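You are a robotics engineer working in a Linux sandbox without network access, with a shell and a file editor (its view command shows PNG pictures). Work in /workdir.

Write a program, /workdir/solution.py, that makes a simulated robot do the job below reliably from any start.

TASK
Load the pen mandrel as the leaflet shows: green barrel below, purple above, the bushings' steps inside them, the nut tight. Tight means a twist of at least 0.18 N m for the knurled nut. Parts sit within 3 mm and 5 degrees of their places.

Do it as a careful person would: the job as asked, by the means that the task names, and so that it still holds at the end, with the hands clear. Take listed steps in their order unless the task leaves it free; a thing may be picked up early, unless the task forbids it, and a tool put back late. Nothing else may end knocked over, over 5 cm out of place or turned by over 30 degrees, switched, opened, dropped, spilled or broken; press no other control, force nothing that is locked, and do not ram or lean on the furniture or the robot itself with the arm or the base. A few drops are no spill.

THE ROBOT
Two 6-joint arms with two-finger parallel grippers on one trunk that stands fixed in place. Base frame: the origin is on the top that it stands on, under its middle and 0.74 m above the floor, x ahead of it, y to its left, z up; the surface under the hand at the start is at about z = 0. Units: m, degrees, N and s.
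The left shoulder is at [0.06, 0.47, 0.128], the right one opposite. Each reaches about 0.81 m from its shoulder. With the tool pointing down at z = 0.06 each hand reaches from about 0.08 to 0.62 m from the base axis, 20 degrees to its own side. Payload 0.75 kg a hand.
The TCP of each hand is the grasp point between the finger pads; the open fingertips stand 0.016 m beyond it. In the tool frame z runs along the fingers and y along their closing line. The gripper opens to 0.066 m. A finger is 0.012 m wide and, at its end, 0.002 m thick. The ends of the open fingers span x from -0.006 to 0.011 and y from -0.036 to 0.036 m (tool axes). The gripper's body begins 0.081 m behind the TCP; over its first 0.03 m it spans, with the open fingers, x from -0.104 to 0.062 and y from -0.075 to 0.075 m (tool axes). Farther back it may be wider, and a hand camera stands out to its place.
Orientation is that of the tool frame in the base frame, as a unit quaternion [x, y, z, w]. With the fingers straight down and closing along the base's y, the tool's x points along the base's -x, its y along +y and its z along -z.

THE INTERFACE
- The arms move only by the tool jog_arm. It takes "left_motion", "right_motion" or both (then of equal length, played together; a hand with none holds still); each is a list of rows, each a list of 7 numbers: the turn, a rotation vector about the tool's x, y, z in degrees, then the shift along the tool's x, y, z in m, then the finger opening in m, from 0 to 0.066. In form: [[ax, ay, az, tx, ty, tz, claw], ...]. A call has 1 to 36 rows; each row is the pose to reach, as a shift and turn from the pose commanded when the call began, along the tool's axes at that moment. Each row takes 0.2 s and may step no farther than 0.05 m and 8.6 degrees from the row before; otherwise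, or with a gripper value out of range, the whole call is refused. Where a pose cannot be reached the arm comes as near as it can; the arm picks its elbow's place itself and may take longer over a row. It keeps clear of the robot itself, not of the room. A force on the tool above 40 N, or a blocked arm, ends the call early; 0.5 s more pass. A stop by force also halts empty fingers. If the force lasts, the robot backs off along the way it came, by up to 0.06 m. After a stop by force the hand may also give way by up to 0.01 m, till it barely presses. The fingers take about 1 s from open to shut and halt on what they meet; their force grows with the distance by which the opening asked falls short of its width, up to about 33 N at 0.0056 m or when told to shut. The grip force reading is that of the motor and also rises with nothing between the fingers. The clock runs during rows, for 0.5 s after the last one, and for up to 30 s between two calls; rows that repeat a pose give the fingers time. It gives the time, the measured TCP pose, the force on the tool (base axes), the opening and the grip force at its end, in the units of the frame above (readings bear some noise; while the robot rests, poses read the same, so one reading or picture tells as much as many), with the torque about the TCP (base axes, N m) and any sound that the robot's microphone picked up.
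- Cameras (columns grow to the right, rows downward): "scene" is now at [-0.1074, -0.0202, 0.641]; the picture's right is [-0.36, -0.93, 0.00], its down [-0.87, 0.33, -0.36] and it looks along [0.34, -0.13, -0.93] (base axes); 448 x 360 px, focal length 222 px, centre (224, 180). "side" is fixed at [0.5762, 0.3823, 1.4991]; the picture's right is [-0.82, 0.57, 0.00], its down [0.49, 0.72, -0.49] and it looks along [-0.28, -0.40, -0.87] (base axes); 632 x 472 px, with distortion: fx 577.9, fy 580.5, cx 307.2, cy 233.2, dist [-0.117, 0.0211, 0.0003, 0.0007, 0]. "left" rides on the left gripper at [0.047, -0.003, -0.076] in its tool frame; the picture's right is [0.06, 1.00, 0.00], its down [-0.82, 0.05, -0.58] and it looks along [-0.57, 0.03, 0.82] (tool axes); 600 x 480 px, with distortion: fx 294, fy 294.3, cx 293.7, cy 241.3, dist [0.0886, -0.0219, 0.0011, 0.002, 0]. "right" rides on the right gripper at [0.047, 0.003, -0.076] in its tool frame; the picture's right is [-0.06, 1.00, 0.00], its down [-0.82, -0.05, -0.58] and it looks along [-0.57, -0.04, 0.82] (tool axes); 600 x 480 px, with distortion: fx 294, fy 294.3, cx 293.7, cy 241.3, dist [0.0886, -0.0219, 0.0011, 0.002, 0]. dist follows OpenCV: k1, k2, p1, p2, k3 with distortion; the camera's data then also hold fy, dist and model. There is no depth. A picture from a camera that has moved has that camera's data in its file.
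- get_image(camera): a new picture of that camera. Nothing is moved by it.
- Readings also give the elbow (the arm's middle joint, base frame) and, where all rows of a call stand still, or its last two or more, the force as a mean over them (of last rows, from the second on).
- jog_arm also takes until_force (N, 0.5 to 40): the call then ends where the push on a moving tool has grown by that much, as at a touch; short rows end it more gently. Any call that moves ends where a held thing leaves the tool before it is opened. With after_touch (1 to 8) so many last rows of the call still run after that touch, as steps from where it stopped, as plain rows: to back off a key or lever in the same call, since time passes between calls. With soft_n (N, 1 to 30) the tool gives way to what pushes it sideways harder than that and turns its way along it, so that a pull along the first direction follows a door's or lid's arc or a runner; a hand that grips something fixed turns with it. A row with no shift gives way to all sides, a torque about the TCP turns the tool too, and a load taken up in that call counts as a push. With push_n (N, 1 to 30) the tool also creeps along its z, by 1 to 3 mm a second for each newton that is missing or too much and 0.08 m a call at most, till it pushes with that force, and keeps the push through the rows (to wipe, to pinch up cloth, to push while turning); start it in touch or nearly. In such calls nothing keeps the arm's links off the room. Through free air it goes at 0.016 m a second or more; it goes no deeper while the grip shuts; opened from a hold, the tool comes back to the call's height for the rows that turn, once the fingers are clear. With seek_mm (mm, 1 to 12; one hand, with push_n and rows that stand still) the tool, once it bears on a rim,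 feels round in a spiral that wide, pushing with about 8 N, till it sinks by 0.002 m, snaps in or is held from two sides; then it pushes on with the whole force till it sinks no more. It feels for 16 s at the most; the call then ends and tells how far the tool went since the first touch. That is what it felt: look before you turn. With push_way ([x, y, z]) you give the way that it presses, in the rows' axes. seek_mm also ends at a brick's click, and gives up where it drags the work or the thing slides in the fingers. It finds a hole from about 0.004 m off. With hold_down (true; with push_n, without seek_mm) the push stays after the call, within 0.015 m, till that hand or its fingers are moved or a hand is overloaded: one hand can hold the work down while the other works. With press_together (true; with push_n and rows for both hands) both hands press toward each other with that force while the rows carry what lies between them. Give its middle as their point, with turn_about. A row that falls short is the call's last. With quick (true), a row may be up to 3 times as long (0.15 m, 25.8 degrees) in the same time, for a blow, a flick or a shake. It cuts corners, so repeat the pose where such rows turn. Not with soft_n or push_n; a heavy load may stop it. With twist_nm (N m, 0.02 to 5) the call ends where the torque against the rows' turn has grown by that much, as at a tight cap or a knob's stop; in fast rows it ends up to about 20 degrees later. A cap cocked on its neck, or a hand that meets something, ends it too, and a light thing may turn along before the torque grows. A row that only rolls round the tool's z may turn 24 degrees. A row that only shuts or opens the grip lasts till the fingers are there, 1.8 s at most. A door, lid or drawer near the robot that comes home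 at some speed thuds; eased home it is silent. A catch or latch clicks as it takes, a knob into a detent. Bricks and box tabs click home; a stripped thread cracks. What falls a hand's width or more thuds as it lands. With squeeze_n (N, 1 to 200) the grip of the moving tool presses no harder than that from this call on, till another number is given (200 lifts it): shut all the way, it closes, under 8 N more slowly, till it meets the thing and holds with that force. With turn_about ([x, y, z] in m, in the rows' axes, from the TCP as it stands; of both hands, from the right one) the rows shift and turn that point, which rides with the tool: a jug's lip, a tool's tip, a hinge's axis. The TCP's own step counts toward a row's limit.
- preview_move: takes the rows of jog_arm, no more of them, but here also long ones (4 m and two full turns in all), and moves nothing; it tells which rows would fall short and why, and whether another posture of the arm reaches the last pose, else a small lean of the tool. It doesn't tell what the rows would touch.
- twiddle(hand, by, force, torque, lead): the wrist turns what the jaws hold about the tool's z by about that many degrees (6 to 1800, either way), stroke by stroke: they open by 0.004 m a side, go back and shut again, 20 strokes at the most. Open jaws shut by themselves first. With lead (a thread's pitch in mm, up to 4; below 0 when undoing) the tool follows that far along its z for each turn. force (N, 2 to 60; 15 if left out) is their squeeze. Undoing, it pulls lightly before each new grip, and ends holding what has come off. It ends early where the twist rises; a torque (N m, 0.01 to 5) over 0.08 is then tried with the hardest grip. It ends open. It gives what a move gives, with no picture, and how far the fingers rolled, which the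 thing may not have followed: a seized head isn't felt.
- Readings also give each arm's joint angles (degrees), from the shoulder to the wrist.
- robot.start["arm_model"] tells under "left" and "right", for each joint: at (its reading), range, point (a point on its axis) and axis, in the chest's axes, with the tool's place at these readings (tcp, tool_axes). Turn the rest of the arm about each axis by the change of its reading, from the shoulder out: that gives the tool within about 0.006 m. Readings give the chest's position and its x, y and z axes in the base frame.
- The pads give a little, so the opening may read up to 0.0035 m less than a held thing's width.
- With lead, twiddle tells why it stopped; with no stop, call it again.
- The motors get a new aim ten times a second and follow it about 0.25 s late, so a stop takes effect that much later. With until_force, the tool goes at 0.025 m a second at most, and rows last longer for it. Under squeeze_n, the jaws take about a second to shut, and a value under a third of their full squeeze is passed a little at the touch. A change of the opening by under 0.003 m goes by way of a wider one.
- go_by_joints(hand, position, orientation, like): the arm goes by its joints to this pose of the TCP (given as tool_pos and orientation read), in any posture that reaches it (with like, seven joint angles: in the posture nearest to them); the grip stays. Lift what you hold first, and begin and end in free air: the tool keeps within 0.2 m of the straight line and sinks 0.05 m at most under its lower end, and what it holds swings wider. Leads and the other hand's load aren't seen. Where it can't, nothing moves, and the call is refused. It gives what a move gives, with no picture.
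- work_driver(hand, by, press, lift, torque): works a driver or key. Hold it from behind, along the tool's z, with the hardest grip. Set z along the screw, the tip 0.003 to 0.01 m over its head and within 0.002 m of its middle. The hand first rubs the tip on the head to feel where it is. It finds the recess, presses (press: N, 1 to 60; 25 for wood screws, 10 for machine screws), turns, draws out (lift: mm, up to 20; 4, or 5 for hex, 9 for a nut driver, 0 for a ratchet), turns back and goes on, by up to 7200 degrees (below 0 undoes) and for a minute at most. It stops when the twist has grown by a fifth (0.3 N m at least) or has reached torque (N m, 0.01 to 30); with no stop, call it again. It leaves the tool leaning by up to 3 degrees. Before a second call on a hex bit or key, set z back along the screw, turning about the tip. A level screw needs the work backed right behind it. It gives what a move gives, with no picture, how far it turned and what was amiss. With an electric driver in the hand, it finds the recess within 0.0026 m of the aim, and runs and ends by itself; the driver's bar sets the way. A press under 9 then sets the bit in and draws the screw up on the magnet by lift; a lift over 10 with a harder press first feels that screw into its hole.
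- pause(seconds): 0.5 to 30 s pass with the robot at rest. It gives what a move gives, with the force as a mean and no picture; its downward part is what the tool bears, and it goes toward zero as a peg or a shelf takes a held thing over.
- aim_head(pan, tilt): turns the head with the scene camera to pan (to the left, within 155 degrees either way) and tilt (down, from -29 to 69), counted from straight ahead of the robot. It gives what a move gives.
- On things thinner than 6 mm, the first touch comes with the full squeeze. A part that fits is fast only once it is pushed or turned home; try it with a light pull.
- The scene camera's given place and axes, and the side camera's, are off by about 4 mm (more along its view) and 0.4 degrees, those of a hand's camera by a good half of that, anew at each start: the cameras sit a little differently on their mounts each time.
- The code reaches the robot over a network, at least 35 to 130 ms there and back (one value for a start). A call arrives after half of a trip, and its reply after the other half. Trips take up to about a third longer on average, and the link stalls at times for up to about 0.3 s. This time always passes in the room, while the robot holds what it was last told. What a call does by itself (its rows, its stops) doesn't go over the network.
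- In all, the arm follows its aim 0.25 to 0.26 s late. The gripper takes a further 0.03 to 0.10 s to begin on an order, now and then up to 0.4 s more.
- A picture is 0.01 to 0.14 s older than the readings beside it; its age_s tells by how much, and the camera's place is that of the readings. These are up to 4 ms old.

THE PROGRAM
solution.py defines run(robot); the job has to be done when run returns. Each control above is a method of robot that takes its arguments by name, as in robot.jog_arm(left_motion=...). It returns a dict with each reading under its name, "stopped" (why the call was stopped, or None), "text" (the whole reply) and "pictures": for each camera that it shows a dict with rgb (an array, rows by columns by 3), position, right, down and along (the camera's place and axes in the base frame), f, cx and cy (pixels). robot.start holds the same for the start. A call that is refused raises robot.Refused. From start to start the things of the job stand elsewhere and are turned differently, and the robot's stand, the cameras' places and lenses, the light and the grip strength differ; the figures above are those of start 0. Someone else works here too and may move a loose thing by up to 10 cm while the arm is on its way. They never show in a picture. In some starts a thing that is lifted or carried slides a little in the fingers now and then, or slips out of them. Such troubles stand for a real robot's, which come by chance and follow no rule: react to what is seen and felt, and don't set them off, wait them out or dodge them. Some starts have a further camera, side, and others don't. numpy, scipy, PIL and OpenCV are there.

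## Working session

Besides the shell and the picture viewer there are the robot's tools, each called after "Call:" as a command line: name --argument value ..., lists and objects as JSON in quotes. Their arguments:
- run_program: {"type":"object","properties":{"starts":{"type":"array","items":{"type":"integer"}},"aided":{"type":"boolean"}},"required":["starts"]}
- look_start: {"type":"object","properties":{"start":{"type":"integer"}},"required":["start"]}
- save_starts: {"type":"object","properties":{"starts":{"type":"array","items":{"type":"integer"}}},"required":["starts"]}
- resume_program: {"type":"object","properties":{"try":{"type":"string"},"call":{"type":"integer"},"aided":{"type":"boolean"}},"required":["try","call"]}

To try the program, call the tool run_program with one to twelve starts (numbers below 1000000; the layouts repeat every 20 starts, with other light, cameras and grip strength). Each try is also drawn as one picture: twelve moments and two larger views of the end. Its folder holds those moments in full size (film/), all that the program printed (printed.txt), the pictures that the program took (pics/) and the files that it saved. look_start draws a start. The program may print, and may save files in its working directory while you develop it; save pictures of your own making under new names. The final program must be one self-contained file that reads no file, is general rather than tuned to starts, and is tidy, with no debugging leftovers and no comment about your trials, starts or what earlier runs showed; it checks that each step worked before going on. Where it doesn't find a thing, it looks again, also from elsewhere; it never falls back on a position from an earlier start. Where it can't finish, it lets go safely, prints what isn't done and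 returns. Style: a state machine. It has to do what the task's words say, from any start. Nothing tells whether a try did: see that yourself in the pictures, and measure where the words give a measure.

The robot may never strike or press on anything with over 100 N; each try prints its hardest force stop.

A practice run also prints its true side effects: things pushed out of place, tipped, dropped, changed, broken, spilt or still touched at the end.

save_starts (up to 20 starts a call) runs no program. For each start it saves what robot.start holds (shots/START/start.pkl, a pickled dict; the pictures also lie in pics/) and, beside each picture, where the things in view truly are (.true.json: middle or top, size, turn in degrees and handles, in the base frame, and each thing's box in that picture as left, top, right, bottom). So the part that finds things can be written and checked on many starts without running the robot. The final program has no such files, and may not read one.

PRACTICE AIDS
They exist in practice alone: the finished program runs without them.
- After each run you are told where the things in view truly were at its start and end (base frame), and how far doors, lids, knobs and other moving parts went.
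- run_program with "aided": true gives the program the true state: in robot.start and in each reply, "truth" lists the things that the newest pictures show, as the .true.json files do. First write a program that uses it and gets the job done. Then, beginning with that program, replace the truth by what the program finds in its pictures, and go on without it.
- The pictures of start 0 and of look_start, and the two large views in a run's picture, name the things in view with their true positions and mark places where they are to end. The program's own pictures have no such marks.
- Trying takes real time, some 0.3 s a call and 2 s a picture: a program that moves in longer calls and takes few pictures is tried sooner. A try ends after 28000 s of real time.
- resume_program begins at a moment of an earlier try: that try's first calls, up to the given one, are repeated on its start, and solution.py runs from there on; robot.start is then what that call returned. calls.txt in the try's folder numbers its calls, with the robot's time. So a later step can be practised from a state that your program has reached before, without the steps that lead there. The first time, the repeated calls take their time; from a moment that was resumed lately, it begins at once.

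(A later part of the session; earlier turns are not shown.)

View /workdir/view/scenes0.png

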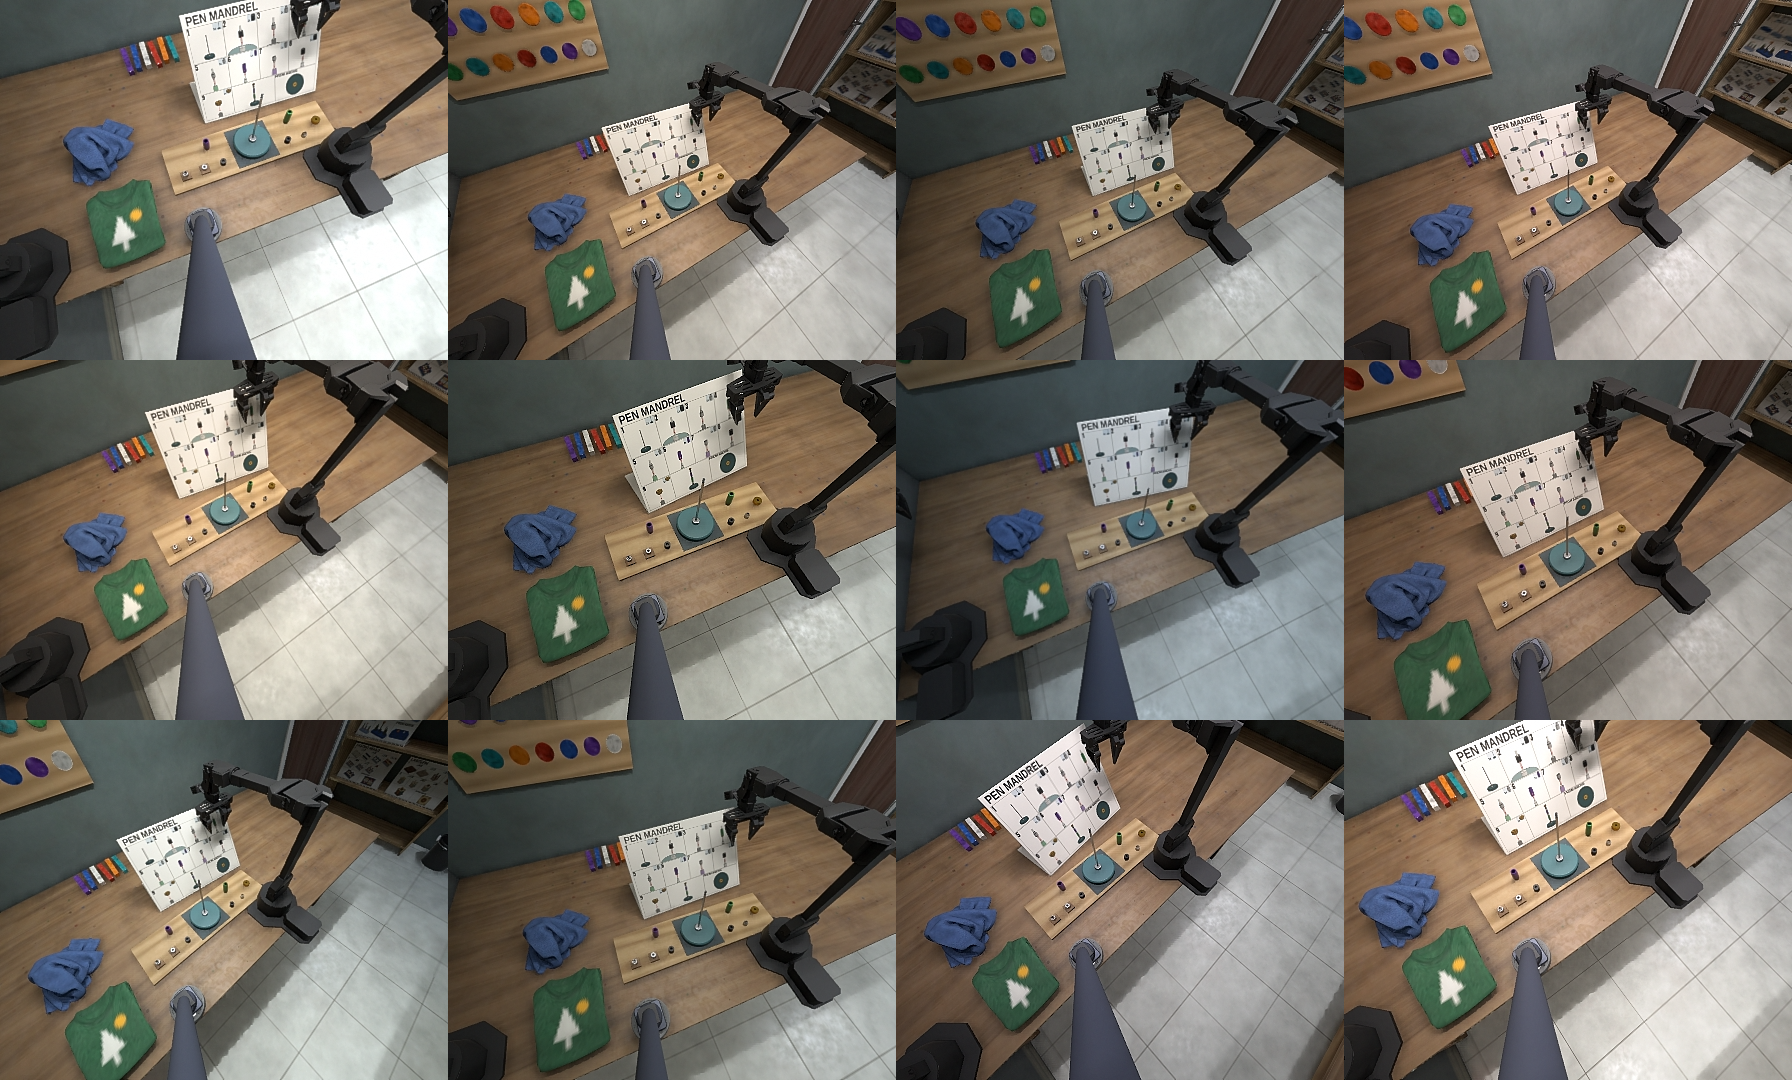

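```bash
cd /workdir; mkdir -p dev; cat > dev/base.py <<'E'
import numpy as np, cv2, pickle, time
from scipy.spatial.transform import Rotation as Rot
np.set_printoptions(precision=4, suppress=True, linewidth=200)

def tool_R(yaw, tilt, roll=0):
    """tool pointing down, leaned by tilt toward heading yaw; roll about tool z"""
    R0=np.array([[-1,0,0],[0,1,0],[0,0,-1.]])
    return Rot.from_euler('z',yaw,degrees=True).as_matrix()@Rot.from_euler('y',-tilt,degrees=True).as_matrix()@R0@Rot.from_euler('z',roll,degrees=True).as_matrix()

class Arm:
    def __init__(s,robot,side,log):
        s.robot=robot; s.side=side; s.log=log
        s.read(robot.start); s.cp=s.p.copy(); s.cR=s.R.copy(); s.claw=0.066
    def read(s,r):
        s.last=r
        s.p=np.array(r[s.side+'_tool_pos']); s.R=Rot.from_quat(r[s.side+'_orientation']).as_matrix()
        s.f=np.array(r[s.side+'_ft_force']); s.q=np.array(r[s.side+'_joint angles'])
    def move(s,p,R=None,claw=None,step=0.03,astep=7,hold=0,**kw):
        R=s.cR if R is None else R
        if claw is not None: s.claw=claw
        p=np.array(p,float)
        while True:
            d=s.cR.T@(p-s.cp); w=Rot.from_matrix(s.cR.T@R).as_rotvec(degrees=True)
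            n=int(max(1,np.ceil(np.linalg.norm(d)/step),np.ceil(np.linalg.norm(w)/astep)))
            m=min(n,36-hold)
            rows=[[*(w*k/n),*(d*k/n),s.claw] for k in range(1,m+1)]
            rows+=[rows[-1]]*hold
            r=s.robot.jog_arm(**{s.side+'_motion':[[float(x) for x in q] for q in rows]},**kw)
            s.cp=s.cp+s.cR@(d*m/n); s.cR=s.cR@Rot.from_rotvec(w*m/n,degrees=True).as_matrix()
            s.read(r)
            s.log.append(dict(kind='move',side=s.side,cp=s.cp.copy(),cR=s.cR.copy(),r={k:v for k,v in r.items() if k!='pictures'}))
            if m==n or r['stopped']: break
        print(s.side,'t',r['time'],'cmd',s.cp,'err',(s.p-s.cp)*1000,'rot',Rot.from_matrix(s.R@s.cR.T).as_rotvec(degrees=True).round(1),'f',s.f,'q',s.q,r['stopped'])
        return r
def snap(robot,cam,name,log):
    r=robot.get_image(camera=cam)
    p=r['pictures'][cam]
    cv2.imwrite(name+'.png',p['rgb'][...,::-1])
    log.append(dict(kind='pic',name=name,cam=cam,pic=p,r={k:v for k,v in r.items() if k!='pictures'}))
    return p
E
cat > dev/e1.py <<'E'
def run(robot):
    log=[]
    A=Arm(robot,'right',log)
    r=A.move([0.33,-0.47,0.33]); print(r['text']); print(r.keys(), r['pictures'].keys())
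    A.move([0.26,-0.33,0.33],tool_R(0,15)); snap(robot,'right','leaf0',log)
    A.move([0.32,-0.24,0.30],tool_R(0,15)); snap(robot,'right','leaf1',log)
    A.move([0.32,-0.40,0.24],tool_R(0,15)); snap(robot,'right','leaf2',log)
    A.move([0.30,-0.36,0.16],tool_R(0,0)); snap(robot,'right','leaf3',log)
    A.move([0.26,-0.36,0.33],tool_R(0,0))
    A.move([0.2,-0.33,0.33],tool_R(60,0)); snap(robot,'right','top0',log)
    A.move([0.2,-0.23,0.28],tool_R(60,0)); snap(robot,'right','top1',log); snap(robot,'scene','sc1',log)
    A.move([0.2,-0.23,0.33],tool_R(60,0))
    A.move([0.18,-0.08,0.33],tool_R(70,0))
    A.move([0.18,-0.08,0.16],tool_R(70,0)); snap(robot,'right','l0',log)
    A.move([0.165,-0.04,0.08],tool_R(70,20)); snap(robot,'right','l1',log); snap(robot,'scene','sc2',log); snap(robot,'side','sd2',log)
    A.move([0.18,-0.08,0.33],tool_R(70,0))
    A.move([0.2,-0.40,0.33],tool_R(30,0))
    A.move([0.2,-0.40,0.12],tool_R(30,0)); snap(robot,'right','r0',log)
    pickle.dump(log,open('log.pkl','wb'))
E
cat dev/base.py dev/e1.py > solution.py
```

```text
(no output)
```

Call:
run_program --starts '[0]' --aided true

```text
start 0: the program ran to its end; ended at 30 s after 27 calls; force stops 0; side effects: none; picture: runs/002_start0/film.png
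truly, at the start (base frame, m): black spacer middle [0.165, -0.12, 0.024], turned 90.0 degrees; end bushing middle [0.165, -0.4, 0.025], turned 90.0 degrees; green pen barrel middle [0.235, -0.37, 0.041], turned 90.0 degrees; double bushing middle [0.165, 0.0, 0.03], turned 90.0 degrees; purple pen barrel middle [0.235, -0.09, 0.036], turned 90.0 degrees; end bushing middle [0.165, -0.06, 0.027], turned 90.0 degrees; black spacer middle [0.165, -0.34, 0.024], turned 90.0 degrees; knurled nut middle [0.2, -0.46, 0.023], turned -90.0 degrees; mandrel leaflet middle [0.423, -0.329, 0.133], turned -91.0 degrees; blue t-shirt middle [0.342, 0.233, 0.031]; red t-shirt middle [0.668, -0.323, 0.031]; mandrel stand middle [0.2, -0.23, 0.126], turned -90.0 degrees; mandrel parts board middle [0.2, -0.23, 0.013], turned -90.0 degrees; folded green t-shirt middle [0.095, 0.195, 0.031], turned -89.0 degrees; folded green t-shirt middle [0.105, 0.199, 0.01], turned -91.0 degrees
truly, at the end (base frame, m): black spacer middle [0.165, -0.12, 0.024], turned 90.0 degrees; end bushing middle [0.165, -0.4, 0.025], turned 90.0 degrees; green pen barrel middle [0.235, -0.37, 0.041], turned 90.0 degrees; double bushing middle [0.165, 0.0, 0.03], turned 90.0 degrees; purple pen barrel middle [0.235, -0.09, 0.036], turned 90.0 degrees; end bushing middle [0.165, -0.06, 0.027], turned 90.0 degrees; black spacer middle [0.165, -0.34, 0.024], turned 90.0 degrees; knurled nut middle [0.2, -0.46, 0.023], turned -90.0 degrees; mandrel stand middle [0.2, -0.23, 0.126], turned -90.0 degrees; mandrel parts board middle [0.2, -0.23, 0.013], turned -90.0 degrees; mandrel leaflet middle [0.423, -0.329, 0.133], turned -91.0 degrees; blue t-shirt middle [0.342, 0.233, 0.031]; folded green t-shirt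 middle [0.095, 0.195, 0.031], turned -89.0 degrees; folded green t-shirt middle [0.105, 0.199, 0.01], turned -91.0 degrees
, 'text', 'time', 'left_tool_pos', 'left_orientation', 'left_ft_force', 'left_ft_torque', 'left_opening', 'left_grasp_force', 'left_joint angles', 'left_elbow', 'right_tool_pos', 'right_orientation', 'right_ft_force', 'right_ft_torque', 'right_opening', 'right_grasp_force', 'right_joint angles', 'right_elbow', "right joints allow a turn about the tool's z of", 'chest position', 'chest axes', 'head pan, tilt', 'truth', 'pictures']) dict_keys([])
right t 3.5 cmd [ 0.26 -0.33  0.33] err [-2.4  1.9 -0.4] rot [-0.5  0.1 -0.1] f [3.7 4.3 5.3] q [ 44.4 -26.    0.   96.8 -10.7  98.7  41.8] None
right t 5.1 cmd [ 0.32 -0.24  0.3 ] err [-3.5 -1.2 -1.4] rot [-0.8  0.1  0. ] f [-4.3 -4.7 -3.4] q [ 48.5  -8.4   0.   87.3 -11.7  91.7  47.1] None
right t 7.2 cmd [ 0.32 -0.4   0.24] err [0.3 0.1 0. ] rot [-0.6  0.1 -0.2] f [5.7 2.3 4.1] q [ 19.1 -26.2   0.  114.4  -5.5  77.9  19.7] None
right t 8.8 cmd [ 0.3  -0.36  0.16] err [ 0.4 -1.7  3.1] rot [-0.5 -0.7 -0.1] f [-0.4 -0.4  3.4] q [ 24.8 -16.8   0.  120.2  -0.7  76.2  24.9] None
right t 10.8 cmd [ 0.26 -0.36  0.33] err [ 0.8 -0.6 -4. ] rot [-0.5 -0.2 -0.1] f [-1.6 -1.8 -5.5] q [ 29.  -21.6   0.   92.7  -0.5 109.   28.9] None
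right t 13.3 cmd [ 0.2  -0.33  0.33] err [ 1.7  2.2 -0.3] rot [-0.4 -0.7 -0.3] f [3.5 3.7 4.3] q [ 45.9 -26.5   0.   95.7  -0.8 110.6 -14.1] None
right t 14.9 cmd [ 0.2  -0.23  0.28] err [-1.7 -1.3 -1.3] rot [-1.  -0.5  0. ] f [-2.  -4.5 -3.5] q [ 60.6 -14.7   0.   96.   -0.9  99.4   0.4] None
right t 16.3 cmd [ 0.2  -0.23  0.33] err [-1.5 -1.1 -3.7] rot [-0.6 -0.8 -0.2] f [-1.4 -4.  -4.7] q [ 60.6 -12.8   0.   84.9  -1.  108.2   0.4] None
right t 18.3 cmd [ 0.18 -0.08  0.33] err [-0.3  0.3 -4.3] rot [-1.  -0.6 -0.1] f [-3.2 -9.  -6.4] q [ 73.4  15.6   0.   50.   -1.  115.3   3. ] None
right t 20.1 cmd [ 0.18 -0.08  0.16] err [ 1.3  0.5 -1.9] rot [-0.8 -0.8  0.2] f [0.3 1.4 2.3] q [73.2 11.   0.  89.3 -1.  80.3  3.1] None
right t 21.8 cmd [ 0.165 -0.04   0.08 ] err [ 1.2 -1.5 -3.4] rot [-1.3 -0.7 -0.3] f [0.8 1.4 1.5] q [ 77.7  10.9   0.  108.2  -5.3  42.4  11.1] None
right t 24.7 cmd [ 0.18 -0.08  0.33] err [-2.   0.7 -4.2] rot [-1.  -0.8  0. ] f [-3.3 -8.2 -8. ] q [ 73.7  15.5   0.   50.1  -1.1 115.1   3.2] None
right t 27.6 cmd [ 0.2  -0.4   0.33] err [0.3 1.2 1. ] rot [-0.3 -0.7  0. ] f [3.1 2.1 3.9] q [ 27.7 -34.1   0.  100.3  -0.6 113.3  -2.7] None
right t 29.8 cmd [ 0.2  -0.4   0.12] err [2.  0.2 2.4] rot [-0.2 -0.8  0.1] f [-0.2 -0.1  3. ] q [ 26.8 -36.8   0.  142.6  -0.5  73.7  -3.2] None
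```

```bash
cd /workdir; ls runs/002_start0 runs/002_start0/*/; head -c 2500 runs/002_start0/printed.txt; cat runs/002_start0/calls.txt | head; ls
```

```text
runs/002_start0:
calls.txt
film
film.png
l0.png
l1.png
leaf0.png
leaf1.png
leaf2.png
leaf3.png
log.pkl
pics
printed.txt
r0.png
sc1.png
sc2.png
sd2.png
solution.py
top0.png
top1.png

runs/002_start0/film/:
00_0s.png
01_5s.png
02_5s.png
03_11s.png
04_15s.png
05_15s.png
06_20s.png
07_20s.png
08_22s.png
09_28s.png
10_28s.png
11_30s.png

runs/002_start0/pics/:
000_left.json
000_left.png
000_right.json
000_right.png
000_scene.json
000_scene.png
000_side.json
000_side.png
003_right.json
003_right.png
006_right.json
006_right.png
008_right.json
008_right.png
010_right.json
010_right.png
014_right.json
014_right.png
016_right.json
016_right.png
017_scene.json
017_scene.png
021_right.json
021_right.png
024_right.json
024_right.png
025_scene.json
025_scene.png
026_side.json
026_side.png
031_right.json
031_right.png
right t 1.7 cmd [ 0.33 -0.47  0.33] err [ 2.6 -0.5 -6.8] rot [-0.   0.5 -0.1] f [ 1.8  0.1 -3.6] q [  0.  -13.    0.   85.7  -0.1 108.6   0. ] None
time: 1.7
left_tool_pos: [0.3953, 0.4699, 0.2033]
left_orientation: [0.002, 1.0, 0.001, -0.007]
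left_ft_force: [3.3, 0.8, 1.9]
left_ft_torque: [-0.1, 0.22, -0.01]
left_opening: 0.0661
left_grasp_force: 0.1
left_joint angles: [0.1, -3.8, 0.0, 99.3, -0.1, 85.4, -0.2]
left_elbow: [0.0985, 0.4717, 0.4309]
right_tool_pos: [0.3326, -0.4705, 0.3232]
right_orientation: [0.001, 1.0, -0.001, -0.011]
right_ft_force: [1.8, 0.1, -3.6]
right_ft_torque: [-0.04, -0.2, -0.03]
right_opening: 0.0661
right_grasp_force: 0.1
right_joint angles: [0.0, -13.0, 0.0, 85.7, -0.1, 108.6, 0.0]
right_elbow: [0.0481, -0.4709, 0.4329]
right joints allow a turn about the tool's z of: [170.0, -170.0]
chest position: [0.0001, 0.0002, 0.1282]
chest axes: [[1.0, 0.0, 0.0], [0.0, 1.0, 0.0], [0.0, 0.0, 1.0]]
head pan, tilt: [-21.0, 68.8]
dict_keys(['stopped', 'text', 'time', 'left_tool_pos', 'left_orientation', 'left_ft_force', 'left_ft_torque', 'left_opening', 'left_grasp_force', 'left_joint angles', 'left_elbow', 'right_tool_pos', 'right_orientation', 'right_ft_force', 'right_ft_torque', 'right_opening', 'right_grasp_force', 'right_joint angles', 'right_elbow', "right joints allow a turn about the tool's z of", 'chest position', 'chest axes', 'head pan, tilt', 'truth', 'pictures']) dict_keys([])
right t 3.5 cmd [ 0.26 -0.33  0.33] err [-2.4  1.9 -0.4] rot [-0.5  0.1 -0.1] f [3.7 4.3 5.3] q [ 44.4 -26.    0.   96.8 -10.7  98.7  41.8] None
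right t 5.1 cmd [ 0.32 -0.24  0.3 ] err [-3.5 -1.2 -1.4] rot [-0.8  0.1  0. ] f [-4.3 -4.7 -3.4] q [ 48.5  -8.4   0.   87.3 -11.7  91.7  47.1] None
right t 7.2 cmd [ 0.32 -0.4   0.24] err [0.3 0.1 0. ] rot [-0.6  0.1 -0.2] f [5.7 2.3 4.1] q [ 19.1 -26.2   0.  114.4  -5.5  77.9  19.7] None
right t 8.8 cmd [ 0.3  -0.36  0.16] err [ 0.4 -1.7  3.1] rot [-0.5 -0.7 -0.1] f [-0.4 -0.4  3.4] q [ 24.8 -16.8   0.  120.2  -0.7  76.2  24.9] None
right t 10.8 cmd [ 0.26 -0.36  0.33] err [ 0.8 -0.6 -4. ] rot [-0.5 -0.2 -0.1] f [-1.6 -1.8 -5.5] q [ 29.  -21.6   0.   92.7  -0.5 109.   28.9] None
right t 13.3 cmd [ 0.2  -0.33  0.33] err [ 1.7  2.2 -0.3] rot [-0.4 -0.7 -0.3] f [3.5 3.7 4.3] q [ 45.9 -26.5   0.   95.7  -0.8 110.6 -14.1] None
right t 14.9 cmd [ 0.2  -0.23  0.28] err [-1.7 -1.3 -1.3] rot [-1.  -0.5  0. ] f [-2.  -4.5 -3.5] q [ 60.6 -14.7   0.   96.   -0.9  99.4   0.4] None
right t 16.3 cmd [ 0.2  -0.23  0.33] err [-1.51 1.7 s jog_arm
2 3.5 s jog_arm
3 3.6 s get_image
4 5.1 s jog_arm
5 5.3 s get_image
6 7.2 s jog_arm
7 7.3 s get_image
8 8.8 s jog_arm
9 8.9 s get_image
10 10.8 s jog_arm
dev
pics
runs
shots
solution.py
start0
tools_show.py
view
```

View /workdir/runs/002_start0/film.png

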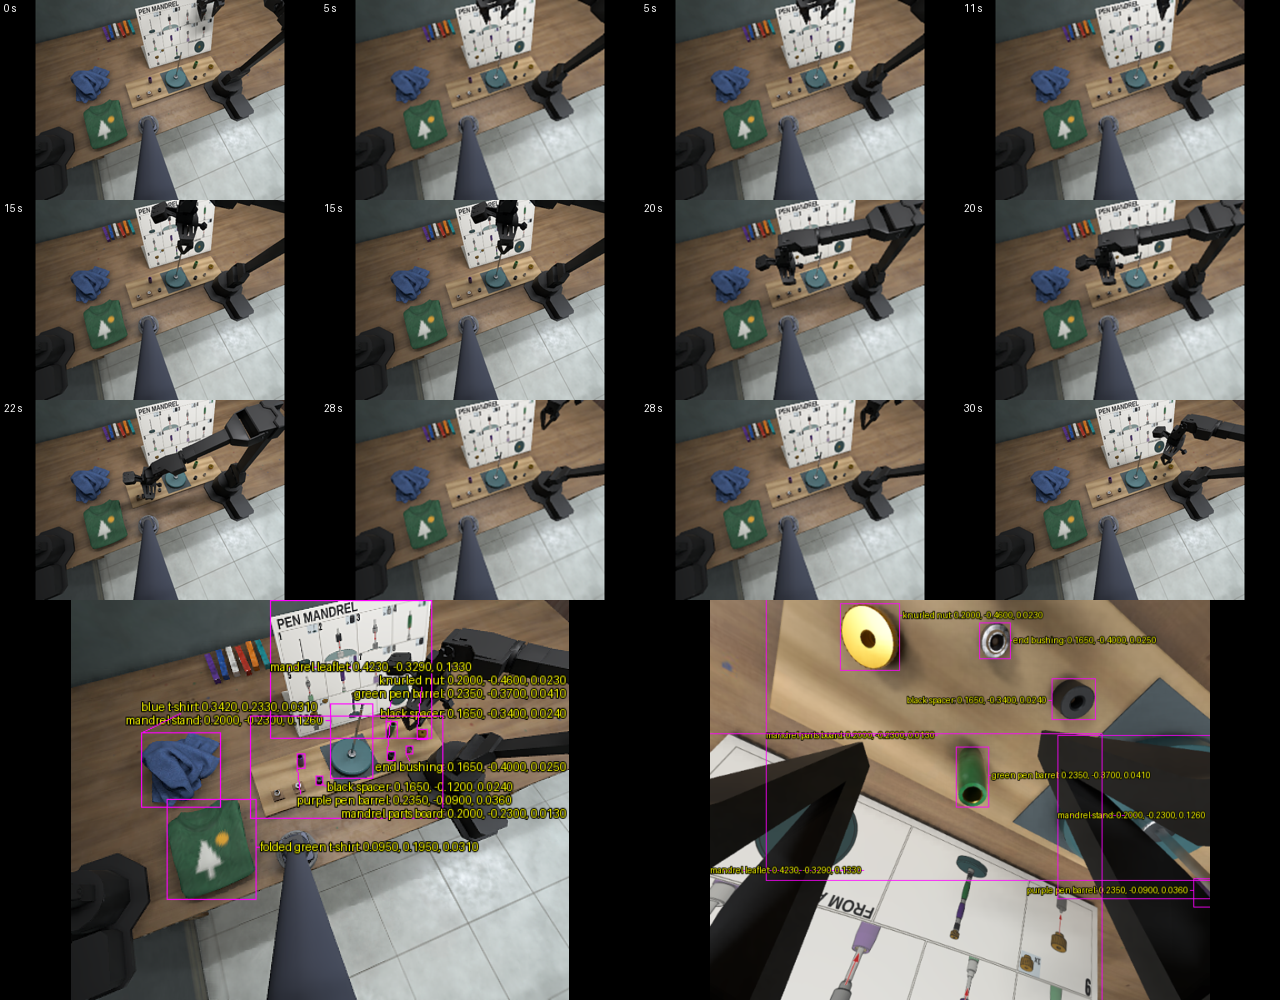

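```bash
cd /workdir; cat > dev/mont.py <<'E'
import sys,cv2,numpy as np
def mont(files,out,cols=3,scale=1.0,rot=False,label=True):
    ims=[]
    for f in files:
        im=cv2.imread(f) if isinstance(f,str) else f
        if rot: im=im[::-1,::-1].copy()
        im=cv2.resize(im,None,fx=scale,fy=scale,interpolation=cv2.INTER_CUBIC if scale>1 else cv2.INTER_AREA)
        if label and isinstance(f,str): cv2.putText(im,f.split('/')[-1][:-4],(3,14),0,0.5,(0,255,255),1)
        ims.append(im)
    H=max(i.shape[0] for i in ims);W=max(i.shape[1] for i in ims)
    rows=(len(ims)+cols-1)//cols
    o=np.zeros((rows*H,cols*W,3),np.uint8)
    for k,i in enumerate(ims): o[k//cols*H:k//cols*H+i.shape[0],k%cols*W:k%cols*W+i.shape[1]]=i
    cv2.imwrite(out,o)
if __name__=='__main__':
    mont(sys.argv[5:],sys.argv[1],int(sys.argv[2]),float(sys.argv[3]),sys.argv[4]=='r')
E
R=runs/002_start0; python3 dev/mont.py view/a.png 2 1.3 r $R/leaf0.png $R/leaf1.png $R/leaf2.png $R/leaf3.png;  python3 dev/mont.py view/b.png 3 1 r $R/top0.png $R/top1.png $R/l0.png $R/l1.png $R/r0.png
```

```text
(no output)
```

View /workdir/view/a.png

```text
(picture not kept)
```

View /workdir/view/b.png

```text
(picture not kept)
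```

```bash
cd /workdir
cat > dev/kin.py <<'E'
import numpy as np, pickle
from scipy.spatial.transform import Rotation as Rot
from scipy.optimize import least_squares
np.set_printoptions(precision=4, suppress=True, linewidth=200)
S=pickle.load(open('/workdir/shots/0/start.pkl','rb'))
CH=np.array([0,0,0.1282])
def fk(q,side='right',pts=False):
    m=S['arm_model'][side]
    R=np.eye(3); t=np.zeros(3); P=[]
    for i in range(7):
        a=np.array(m['axis'][i]); p=np.array(m['point'][i])
        P.append(R@p+t+CH)
        if np.linalg.norm(a)<.5: continue
        Ri=Rot.from_rotvec(a/np.linalg.norm(a)*np.radians(q[i]-m['at'][i])).as_matrix()
        t=t+R@(p-Ri@p); R=R@Ri
    tcp=R@np.array(m['tcp'])+t+CH; TR=R@np.array(m['tool_axes']).T
    return (tcp,TR,P) if pts else (tcp,TR)
def ik(p,R,q0,side='right'):
    m=S['arm_model'][side]; idx=[0,1,3,4,5,6]
    lo=np.array([m['range'][i][0] for i in idx]); hi=np.array([m['range'][i][1] for i in idx])
    def f(x):
        q=np.zeros(7); q[idx]=x
        a,B=fk(q,side)
        return np.r_[(a-p)*1000,Rot.from_matrix(B@R.T).as_rotvec()*200]
    r=least_squares(f,np.clip(np.array(q0,float)[idx],lo+.1,hi-.1),bounds=(lo,hi))
    q=np.zeros(7); q[idx]=r.x
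    return q,np.linalg.norm(r.fun)
def tool_R(yaw, tilt, roll=0):
    R0=np.array([[-1,0,0],[0,1,0],[0,0,-1.]])
    return Rot.from_euler('z',yaw,degrees=True).as_matrix()@Rot.from_euler('y',-tilt,degrees=True).as_matrix()@R0@Rot.from_euler('z',roll,degrees=True).as_matrix()
if __name__=='__main__':
    T={'rod':(0.2,-0.23),'spA':(0.165,-0.34),'ebA':(0.165,-0.4),'green':(0.235,-0.37),'nut':(0.2,-0.46),'spB':(0.165,-0.12),'ebB':(0.165,-0.06),'dbl':(0.165,0),'purple':(0.235,-0.09)}
    for n,(x,y) in T.items():
        yaw=np.degrees(np.arctan2(y+.47,x-.06))
        for z in ([0.05,0.15,0.26] if n=='rod' else [0.03]):
            out=[]
            for tilt in (0,20,30,45,60,75):
                q,e=ik(np.array([x,y,z]),tool_R(yaw,tilt),[yaw,-10,0,110,0,60,0])
                out.append(f"{tilt}:[{q[1]:.0f},{q[3]:.0f},{q[5]:.0f}]"+('' if e<1 else f' X{e:.0f}'))
            print(n,z,f'yaw{yaw:.0f}',' '.join(out))
E
python3 dev/kin.py
R=runs/002_start0; python3 - <<'E'
import cv2,numpy as np
R='/workdir/runs/002_start0/'
a=cv2.imread(R+'sd2.png')[130:380,200:450]; b=cv2.imread(R+'sc2.png')[30:230,120:400]; c=cv2.imread(R+'sc1.png')[0:200,170:450]
import sys; sys.path.insert(0,'/workdir/dev')
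from mont import mont
mont([a,b,c],'/workdir/view/a.png',3,2.2)
E
```

```text
rod 0.05 yaw60 0:[-4,131,53] 20:[-15,145,29] 30:[-18,152,16] 45:[-19,162,-8] 60:[-10,171,-41] 75:[18,174,-88]
rod 0.15 yaw60 0:[-13,119,74] 20:[-26,133,53] 30:[-32,140,42] 45:[-39,150,24] 60:[-43,160,3] 75:[-38,170,-26]
rod 0.26 yaw60 0:[-15,100,95] 20:[-28,113,75] 30:[-35,120,65] 45:[-43,131,48] 60:[-51,142,29] 75:[-55,152,8]
spA 0.03 yaw51 0:[-22,154,49] 20:[-38,166,32] 30:[-46,172,24] 45:[-56,178,16] X14 60:[3,178,61] X49 75:[-104,178,65] X85
ebA 0.03 yaw34 0:[-33,160,52] 20:[-55,171,44] 30:[-70,176,44] 45:[-98,178,58] X22 60:[-104,178,56] X52 75:[-104,178,49] X88
green 0.03 yaw30 0:[-15,147,47] 20:[-28,161,27] 30:[-33,167,16] 45:[-35,177,-7] 60:[-26,178,-26] X33 75:[70,178,-105] X21
nut 0.03 yaw4 0:[-29,158,51] 20:[-49,169,39] 30:[-61,175,36] 45:[-80,178,41] X22 60:[-104,178,55] X51 75:[-104,178,48] X85
spB 0.03 yaw73 0:[13,114,54] 20:[4,130,27] 30:[1,137,12] 45:[1,147,-13] 60:[8,154,-43] 75:[23,157,-75]
ebB 0.03 yaw76 0:[22,99,59] 20:[13,117,31] 30:[10,125,15] 45:[9,135,-9] 60:[14,142,-36] 75:[24,146,-65]
dbl 0.03 yaw77 0:[32,83,66] 20:[21,103,36] 30:[18,111,20] 45:[17,122,-4] 60:[20,130,-30] 75:[28,134,-56]
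purple 0.03 yaw65 0:[21,101,58] 20:[12,118,30] 30:[9,126,15] 45:[9,136,-10] 60:[14,143,-37] 75:[24,147,-66]
```

View /workdir/view/a.png

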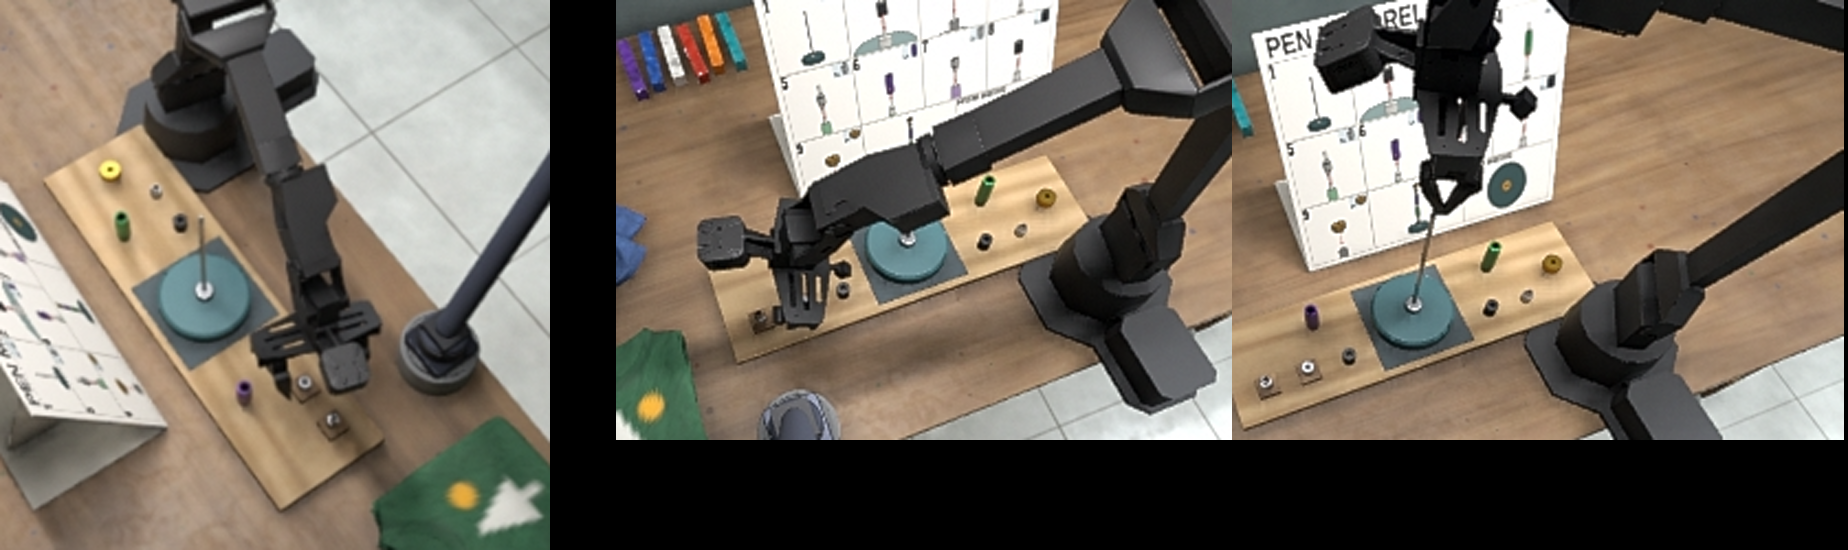

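```bash
cd /workdir; cat > dev/e2.py <<'E'
def run(robot):
    log=[]
    A=Arm(robot,'right',log)
    def yawof(x,y): return np.degrees(np.arctan2(y+.47,x-.06))
    def view(name,x,y,z,tilt,back,yaw=None,roll=0):
        yaw=yawof(x,y) if yaw is None else yaw
        R=tool_R(yaw,tilt,roll)
        A.move(np.array([x,y,z])-back*np.array([np.cos(np.radians(yaw)),np.sin(np.radians(yaw)),0]),R,hold=1)
        snap(robot,'right',name,log)
    A.move([0.3,-0.47,0.3])
    view('nut0',0.2,-0.46,0.2,0,0)
    view('nut1',0.2,-0.46,0.04,28,0.0)
    view('nut2',0.2,-0.46,0.12,0,0.0)
    view('eb0',0.165,-0.40,0.12,0,0)
    view('eb1',0.165,-0.40,0.04,25,0)
    view('eb2',0.165,-0.40,0.12,0,0)
    view('gr0',0.235,-0.37,0.12,20,0)
    view('gr1',0.235,-0.37,0.05,40,0)
    view('gr2',0.235,-0.37,0.12,20,0)
    view('sp0',0.165,-0.34,0.12,0,0)
    view('sp1',0.165,-0.34,0.04,25,0)
    view('sp2',0.165,-0.34,0.12,0,0)
    view('st0',0.2,-0.23,0.07,25,0.085)
    view('st1',0.2,-0.23,0.15,10,0.085)
    view('st2',0.2,-0.23,0.27,0,0.085)
    view('tip0',0.2,-0.23,0.27,0,0.0)
    view('tip1',0.2,-0.23,0.26,55,0.02)
    view('tip2',0.2,-0.23,0.225,55,0.0)
    view('tip3',0.2,-0.23,0.26,55,0.02)
    view('tip4',0.2,-0.23,0.30,0,0.0)
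    view('db0',0.165,0.0,0.30,0,0.0)
    view('db1',0.165,0.0,0.12,0,0.0)
    view('db2',0.165,0.0,0.05,0,0.0)
    view('db3',0.165,0.0,0.12,0,0.0)
    view('db4',0.165,0.0,0.12,30,0.0,yaw=20)
    view('db5',0.165,0.0,0.05,40,0.0,yaw=20)
    view('db6',0.165,-0.06,0.12,20,0.0,yaw=40)
    view('db7',0.165,-0.06,0.045,30,0.0,yaw=40)
    view('db8',0.165,-0.06,0.12,20,0.0,yaw=40)
    view('pu0',0.235,-0.09,0.14,0,0.0)
    view('pu1',0.235,-0.09,0.06,0,0.0)
    view('pu2',0.235,-0.09,0.3,0,0.0)
    pickle.dump(log,open('log.pkl','wb'))
E
cat dev/base.py dev/e2.py > solution.py
```

```text
(no output)
```

Call:
run_program --starts '[0]' --aided true

```text
start 0: the program ran to its end; ended at 64 s after 65 calls; force stops 0; side effects: none; picture: runs/003_start0/film.png
truly, at the start (base frame, m): black spacer middle [0.165, -0.12, 0.024], turned 90.0 degrees; end bushing middle [0.165, -0.4, 0.025], turned 90.0 degrees; green pen barrel middle [0.235, -0.37, 0.041], turned 90.0 degrees; double bushing middle [0.165, 0.0, 0.03], turned 90.0 degrees; purple pen barrel middle [0.235, -0.09, 0.036], turned 90.0 degrees; end bushing middle [0.165, -0.06, 0.027], turned 90.0 degrees; black spacer middle [0.165, -0.34, 0.024], turned 90.0 degrees; knurled nut middle [0.2, -0.46, 0.023], turned -90.0 degrees; mandrel leaflet middle [0.423, -0.329, 0.133], turned -91.0 degrees; blue t-shirt middle [0.342, 0.233, 0.031]; red t-shirt middle [0.668, -0.323, 0.031]; mandrel stand middle [0.2, -0.23, 0.126], turned -90.0 degrees; mandrel parts board middle [0.2, -0.23, 0.013], turned -90.0 degrees; folded green t-shirt middle [0.095, 0.195, 0.031], turned -89.0 degrees; folded green t-shirt middle [0.105, 0.199, 0.01], turned -91.0 degrees
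truly, at the end (base frame, m): black spacer middle [0.165, -0.12, 0.024], turned 90.0 degrees; end bushing middle [0.165, -0.4, 0.025], turned 90.0 degrees; green pen barrel middle [0.235, -0.37, 0.041], turned 90.0 degrees; double bushing middle [0.165, 0.0, 0.03], turned 90.0 degrees; purple pen barrel middle [0.235, -0.09, 0.036], turned 90.0 degrees; end bushing middle [0.165, -0.06, 0.027], turned 90.0 degrees; black spacer middle [0.165, -0.34, 0.024], turned 90.0 degrees; knurled nut middle [0.2, -0.46, 0.023], turned -90.0 degrees; blue t-shirt middle [0.342, 0.233, 0.031]; mandrel stand middle [0.2, -0.23, 0.126], turned -90.0 degrees; mandrel parts board middle [0.2, -0.23, 0.013], turned -90.0 degrees; mandrel leaflet middle [0.423, -0.329, 0.133], turned -91.0 degrees; folded green t-shirt middle [0.095, 0.195, 0.031], turned -89.0 degrees; folded green t-shirt middle [0.105, 0.199, 0.01], turned -91.0 degrees
-4.3] q [ 54.3  -8.1   0.   87.3   3.4 106.1  -4.5] None
right t 33.7 cmd [ 0.1899 -0.2473  0.26  ] err [22.8774  5.6756 23.4   ] rot [-2.4  5.6 -0.1] f [2.7 2.9 3. ] q [ 48.3 -46.1   0.  129.9  14.8  47.9 -14.6] None
right t 35.2 cmd [ 0.2   -0.23   0.225] err [18.8  2.9 23.6] rot [-2.   5.2  0.1] f [-0.2  0.3  3.2] q [ 50.3 -43.4   0.  135.7  15.3  38.5 -15.4] None
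right t 36.6 cmd [ 0.1899 -0.2473  0.26  ] err [22.1774  4.7756 17.3   ] rot [-2.5  5.9  0.2] f [ 1.3  1.4 -4.5] q [ 47.8 -46.3   0.  131.   15.9  47.5 -15.9] None
right t 39.2 cmd [ 0.2  -0.23  0.3 ] err [26.4  6.5 21.8] rot [-1.9  5.5  0.1] f [-3.3 -5.5 -5.4] q [ 53.7  -6.2   0.   79.2   3.6 111.8  -4.9] None
right t 41.4 cmd [0.165 0.    0.3  ] err [ 35.4 -49.7  17.5] rot [-2.4  5.2 -4.7] f [-2.7 -7.6 -5.7] q [ 69.6  30.1   0.   28.    5.3 125.8  -0.2] None
right t 43.9 cmd [ 0.165 -0.     0.12 ] err [ 20.2 -56.6  12.6] rot [-2.9  5.5 -4.8] f [2.7 7.8 1.6] q [71.1 18.8  0.  83.1  4.4 82.5 -2.3] None
right t 45.5 cmd [ 0.165 -0.     0.05 ] err [ 13.2 -59.3  20.3] rot [-2.   4.9 -4.6] f [0.9 0.5 2.9] q [72.  20.9  0.  92.3  4.4 70.2 -2.4] None
right t 47.1 cmd [0.165 0.    0.12 ] err [ 15.5 -58.1   5.7] rot [-3.8  5.6 -4.2] f [ 0.9  2.6 -5.1] q [71.6 19.1  0.  83.9  4.4 82.2 -2.4] None
right t 50.1 cmd [ 0.165 -0.     0.12 ] err [ 17.8 -55.6  14.6] rot [-2.6  5.5 -4.3] f [ 0.8  6.5 -0.1] q [ 83.7  10.4   0.   98.1 -24.9  64.9  77.2] None
right t 51.7 cmd [ 0.165 -0.     0.05 ] err [ 11.1 -58.1  21.8] rot [-2.1  5.4 -4.7] f [0.4 1.4 3.8] q [ 88.9  14.7   0.  109.  -41.9  54.   98.1] None
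right t 53.7 cmd [ 0.165 -0.06   0.12 ] err [ 12.  -57.7  11.7] rot [-3.3  5.5 -4.5] f [ 0.3  2.2 -5.4] q [ 76.   -1.6   0.  111.8  -9.6  59.3  44.8] None
right t 55.4 cmd [ 0.165 -0.06   0.045] err [  7.5 -60.1  23.9] rot [-1.6  5.4 -4.7] f [-0.3 -0.5  3.2] q [ 80.8  -0.1   0.  126.5 -26.9  37.7  65.2] None
right t 57.0 cmd [ 0.165 -0.06   0.12 ] err [ 11.2 -59.5  13.5] rot [-3.3  5.3 -4.6] f [ 0.   0.3 -5.4] q [ 76.3  -2.1   0.  112.1  -9.9  59.4  45.2] None
right t 59.0 cmd [ 0.235 -0.09   0.14 ] err [ 10.8 -63.6  14.8] rot [-2.1  5.4 -4.6] f [-3.5 -5.5 -1.4] q [57.6  5.9  0.  97.   3.6 81.6 -3.7] None
right t 60.6 cmd [ 0.235 -0.09   0.06 ] err [  6.2 -65.   19.5] rot [-1.7  5.2 -4.7] f [-0.1 -0.1  2. ] q [ 58.1   9.8   0.  107.    3.9  67.4  -4.2] None
right t 63.4 cmd [ 0.235 -0.09   0.3  ] err [ 26.4 -57.6  13.2] rot [-2.1  5.4 -4.2] f [-5.5 -7.3 -6.9] q [ 56.2  10.5   0.   60.1   3.8 114.1  -3.5] None
```

```bash
cd /workdir; R=runs/003_start0; head -17 $R/printed.txt; python3 - <<'E'
import pickle,numpy as np
L=pickle.load(open('/workdir/runs/003_start0/log.pkl','rb'))
for l in L:
    if l['kind']=='move':
        t=l['r']['text'].split('\n')
        x=[a for a in t if not a.startswith(('time','left_','right_','chest','head','right joints'))]
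        if x: print(l['r']['time'],x)
E
python3 dev/mont.py view/b.png 3 1 r $R/nut1.png $R/eb1.png $R/gr1.png $R/sp1.png $R/st0.png $R/tip2.png $R/db5.png $R/db7.png $R/pu1.png
```

```text
right t 1.6 cmd [ 0.3  -0.47  0.3 ] err [ 1.8 -0.7 -5.7] rot [-0.   0.3 -0.1] f [ 1.4  0.1 -3.7] q [  0.  -20.2   0.   97.9  -0.1 103.4   0. ] None
right t 3.5 cmd [ 0.2  -0.46  0.2 ] err [-0.5  0.2 -0.1] rot [-0.1 -0.2 -0.2] f [3.8 0.5 3.7] q [  4.4 -42.9   0.  130.7  -0.1  92.    0.4] None
right t 5.5 cmd [ 0.2  -0.46  0.04] err [ 1.3  0.9 26.2] rot [-0.4  4.  -0.4] f [ 2.1 -1.   3.4] q [  5.6 -59.3   0.  165.5  -1.1  49.9   2.2] None
right t 7.5 cmd [ 0.2  -0.46  0.12] err [ 4.6 -1.4 23.5] rot [-0.3  4.1  0.2] f [-3.1  0.4 -3. ] q [  3.6 -37.4   0.  138.9  -0.1  82.6  -0.7] None
right t 9.6 cmd [ 0.165 -0.4    0.12 ] err [ 6.8 -0.8 26.7] rot [-0.6  3.6 -0.2] f [3.4 1.5 1.1] q [ 29.8 -41.2   0.  140.1   1.3  84.5  -3.9] None
right t 11.3 cmd [ 0.165 -0.4    0.04 ] err [ 2.4 -1.4 33.4] rot [-1.5  5.5 -0. ] f [2.  2.4 2.9] q [ 26.1 -60.4   0.  163.2   4.8  58.2  -9. ] None
right t 13.1 cmd [ 0.165 -0.4    0.12 ] err [ 7.   1.8 31.4] rot [-1.7  5.5 -0. ] f [-3.8 -2.5 -3.7] q [ 30.5 -39.2   0.  138.4   1.4  86.4  -3.3] None
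right t 14.7 cmd [ 0.235 -0.37   0.12 ] err [ 7.7  2.8 28.6] rot [-1.9  5.2  0.2] f [ 0.4 -0.7  4.6] q [ 27.9 -37.2   0.  139.    1.7  63.8  -2.4] None
right t 16.4 cmd [ 0.235 -0.37   0.05 ] err [ 1.5 -0.1 25.1] rot [-1.8  5.5  0.1] f [3.8 3.5 1.5] q [ 26.9 -46.4   0.  163.8   5.6  28.5  -6.7] None
right t 18.0 cmd [ 0.235 -0.37   0.12 ] err [ 7.   1.9 21.4] rot [-1.4  5.6 -0.3] f [-2.  -2.  -3.8] q [ 27.3 -37.    0.  140.2   2.2  62.5  -2.7] None
right t 20.0 cmd [ 0.165 -0.34   0.12 ] err [ 9.  -0.6 27.9] rot [-1.9  5.6 -0.3] f [-1.5 -3.1 -2.8] q [ 45.5 -30.6   0.  134.1   2.7  81.8  -5.8] None
right t 22.0 cmd [ 0.165 -0.34   0.04 ] err [-0.1 -0.4 31.8] rot [-1.9  5.6 -0. ] f [2.  4.  2.4] q [ 45.2 -46.4   0.  159.7   6.6  47.4  -8.9] None
right t 23.8 cmd [ 0.165 -0.34   0.12 ] err [ 7.5  0.6 28.7] rot [-1.6  5.5 -0.1] f [-3.5 -2.6 -3.1] q [ 46.  -30.8   0.  134.    2.8  81.8  -5.6] None
right t 25.8 cmd [ 0.1572 -0.3034  0.07  ] err [ 4.729  -1.4788 30.6   ] rot [-2.3  5.7 -0.3] f [2.  3.7 2.5] q [ 52.2 -41.7   0.  152.    7.8  50.4 -10.5] None
right t 27.5 cmd [ 0.1572 -0.3034  0.15  ] err [11.229   0.2212 26.7   ] rot [-2.   5.6 -0.4] f [-1.7 -3.8 -3. ] q [ 52.7 -33.7   0.  130.5   4.4  78.2  -7.2] None
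right t 29.5 cmd [ 0.1572 -0.3034  0.27  ] err [21.629   4.4212 27.7   ] rot [-2.   5.6 -0.2] f [-2.2 -3.  -4.9] q [ 52.2 -23.7   0.  100.3   3.4 108.4  -6.6] None
right t 31.1 cmd [ 0.2  -0.23  0.27] err [21.9  4.4 21.2] rot [-2.5  5.7 -0.3] f [-2.8 -6.1 -4.3] q [ 54.3  -8.1   0.   87.3   3.4 106.1  -4.5] None
5.5 ["right hand out of reach, approached as far as the arm can: row 6 (row 6: the arm would meet the robot's body; short by 0.025 m and 4.0 degrees)"]
11.3 ["right hand out of reach, approached as far as the arm can: row 4 (row 4: the arm would meet the robot's body; short by 0.006 m and 2.0 degrees)"]
41.4 ['right hand out of reach, approached as far as the arm can: row 7 (row 7: joint 5 at its end (1 is at the shoulder); short by 0.03 m and 2.0 degrees)']
```

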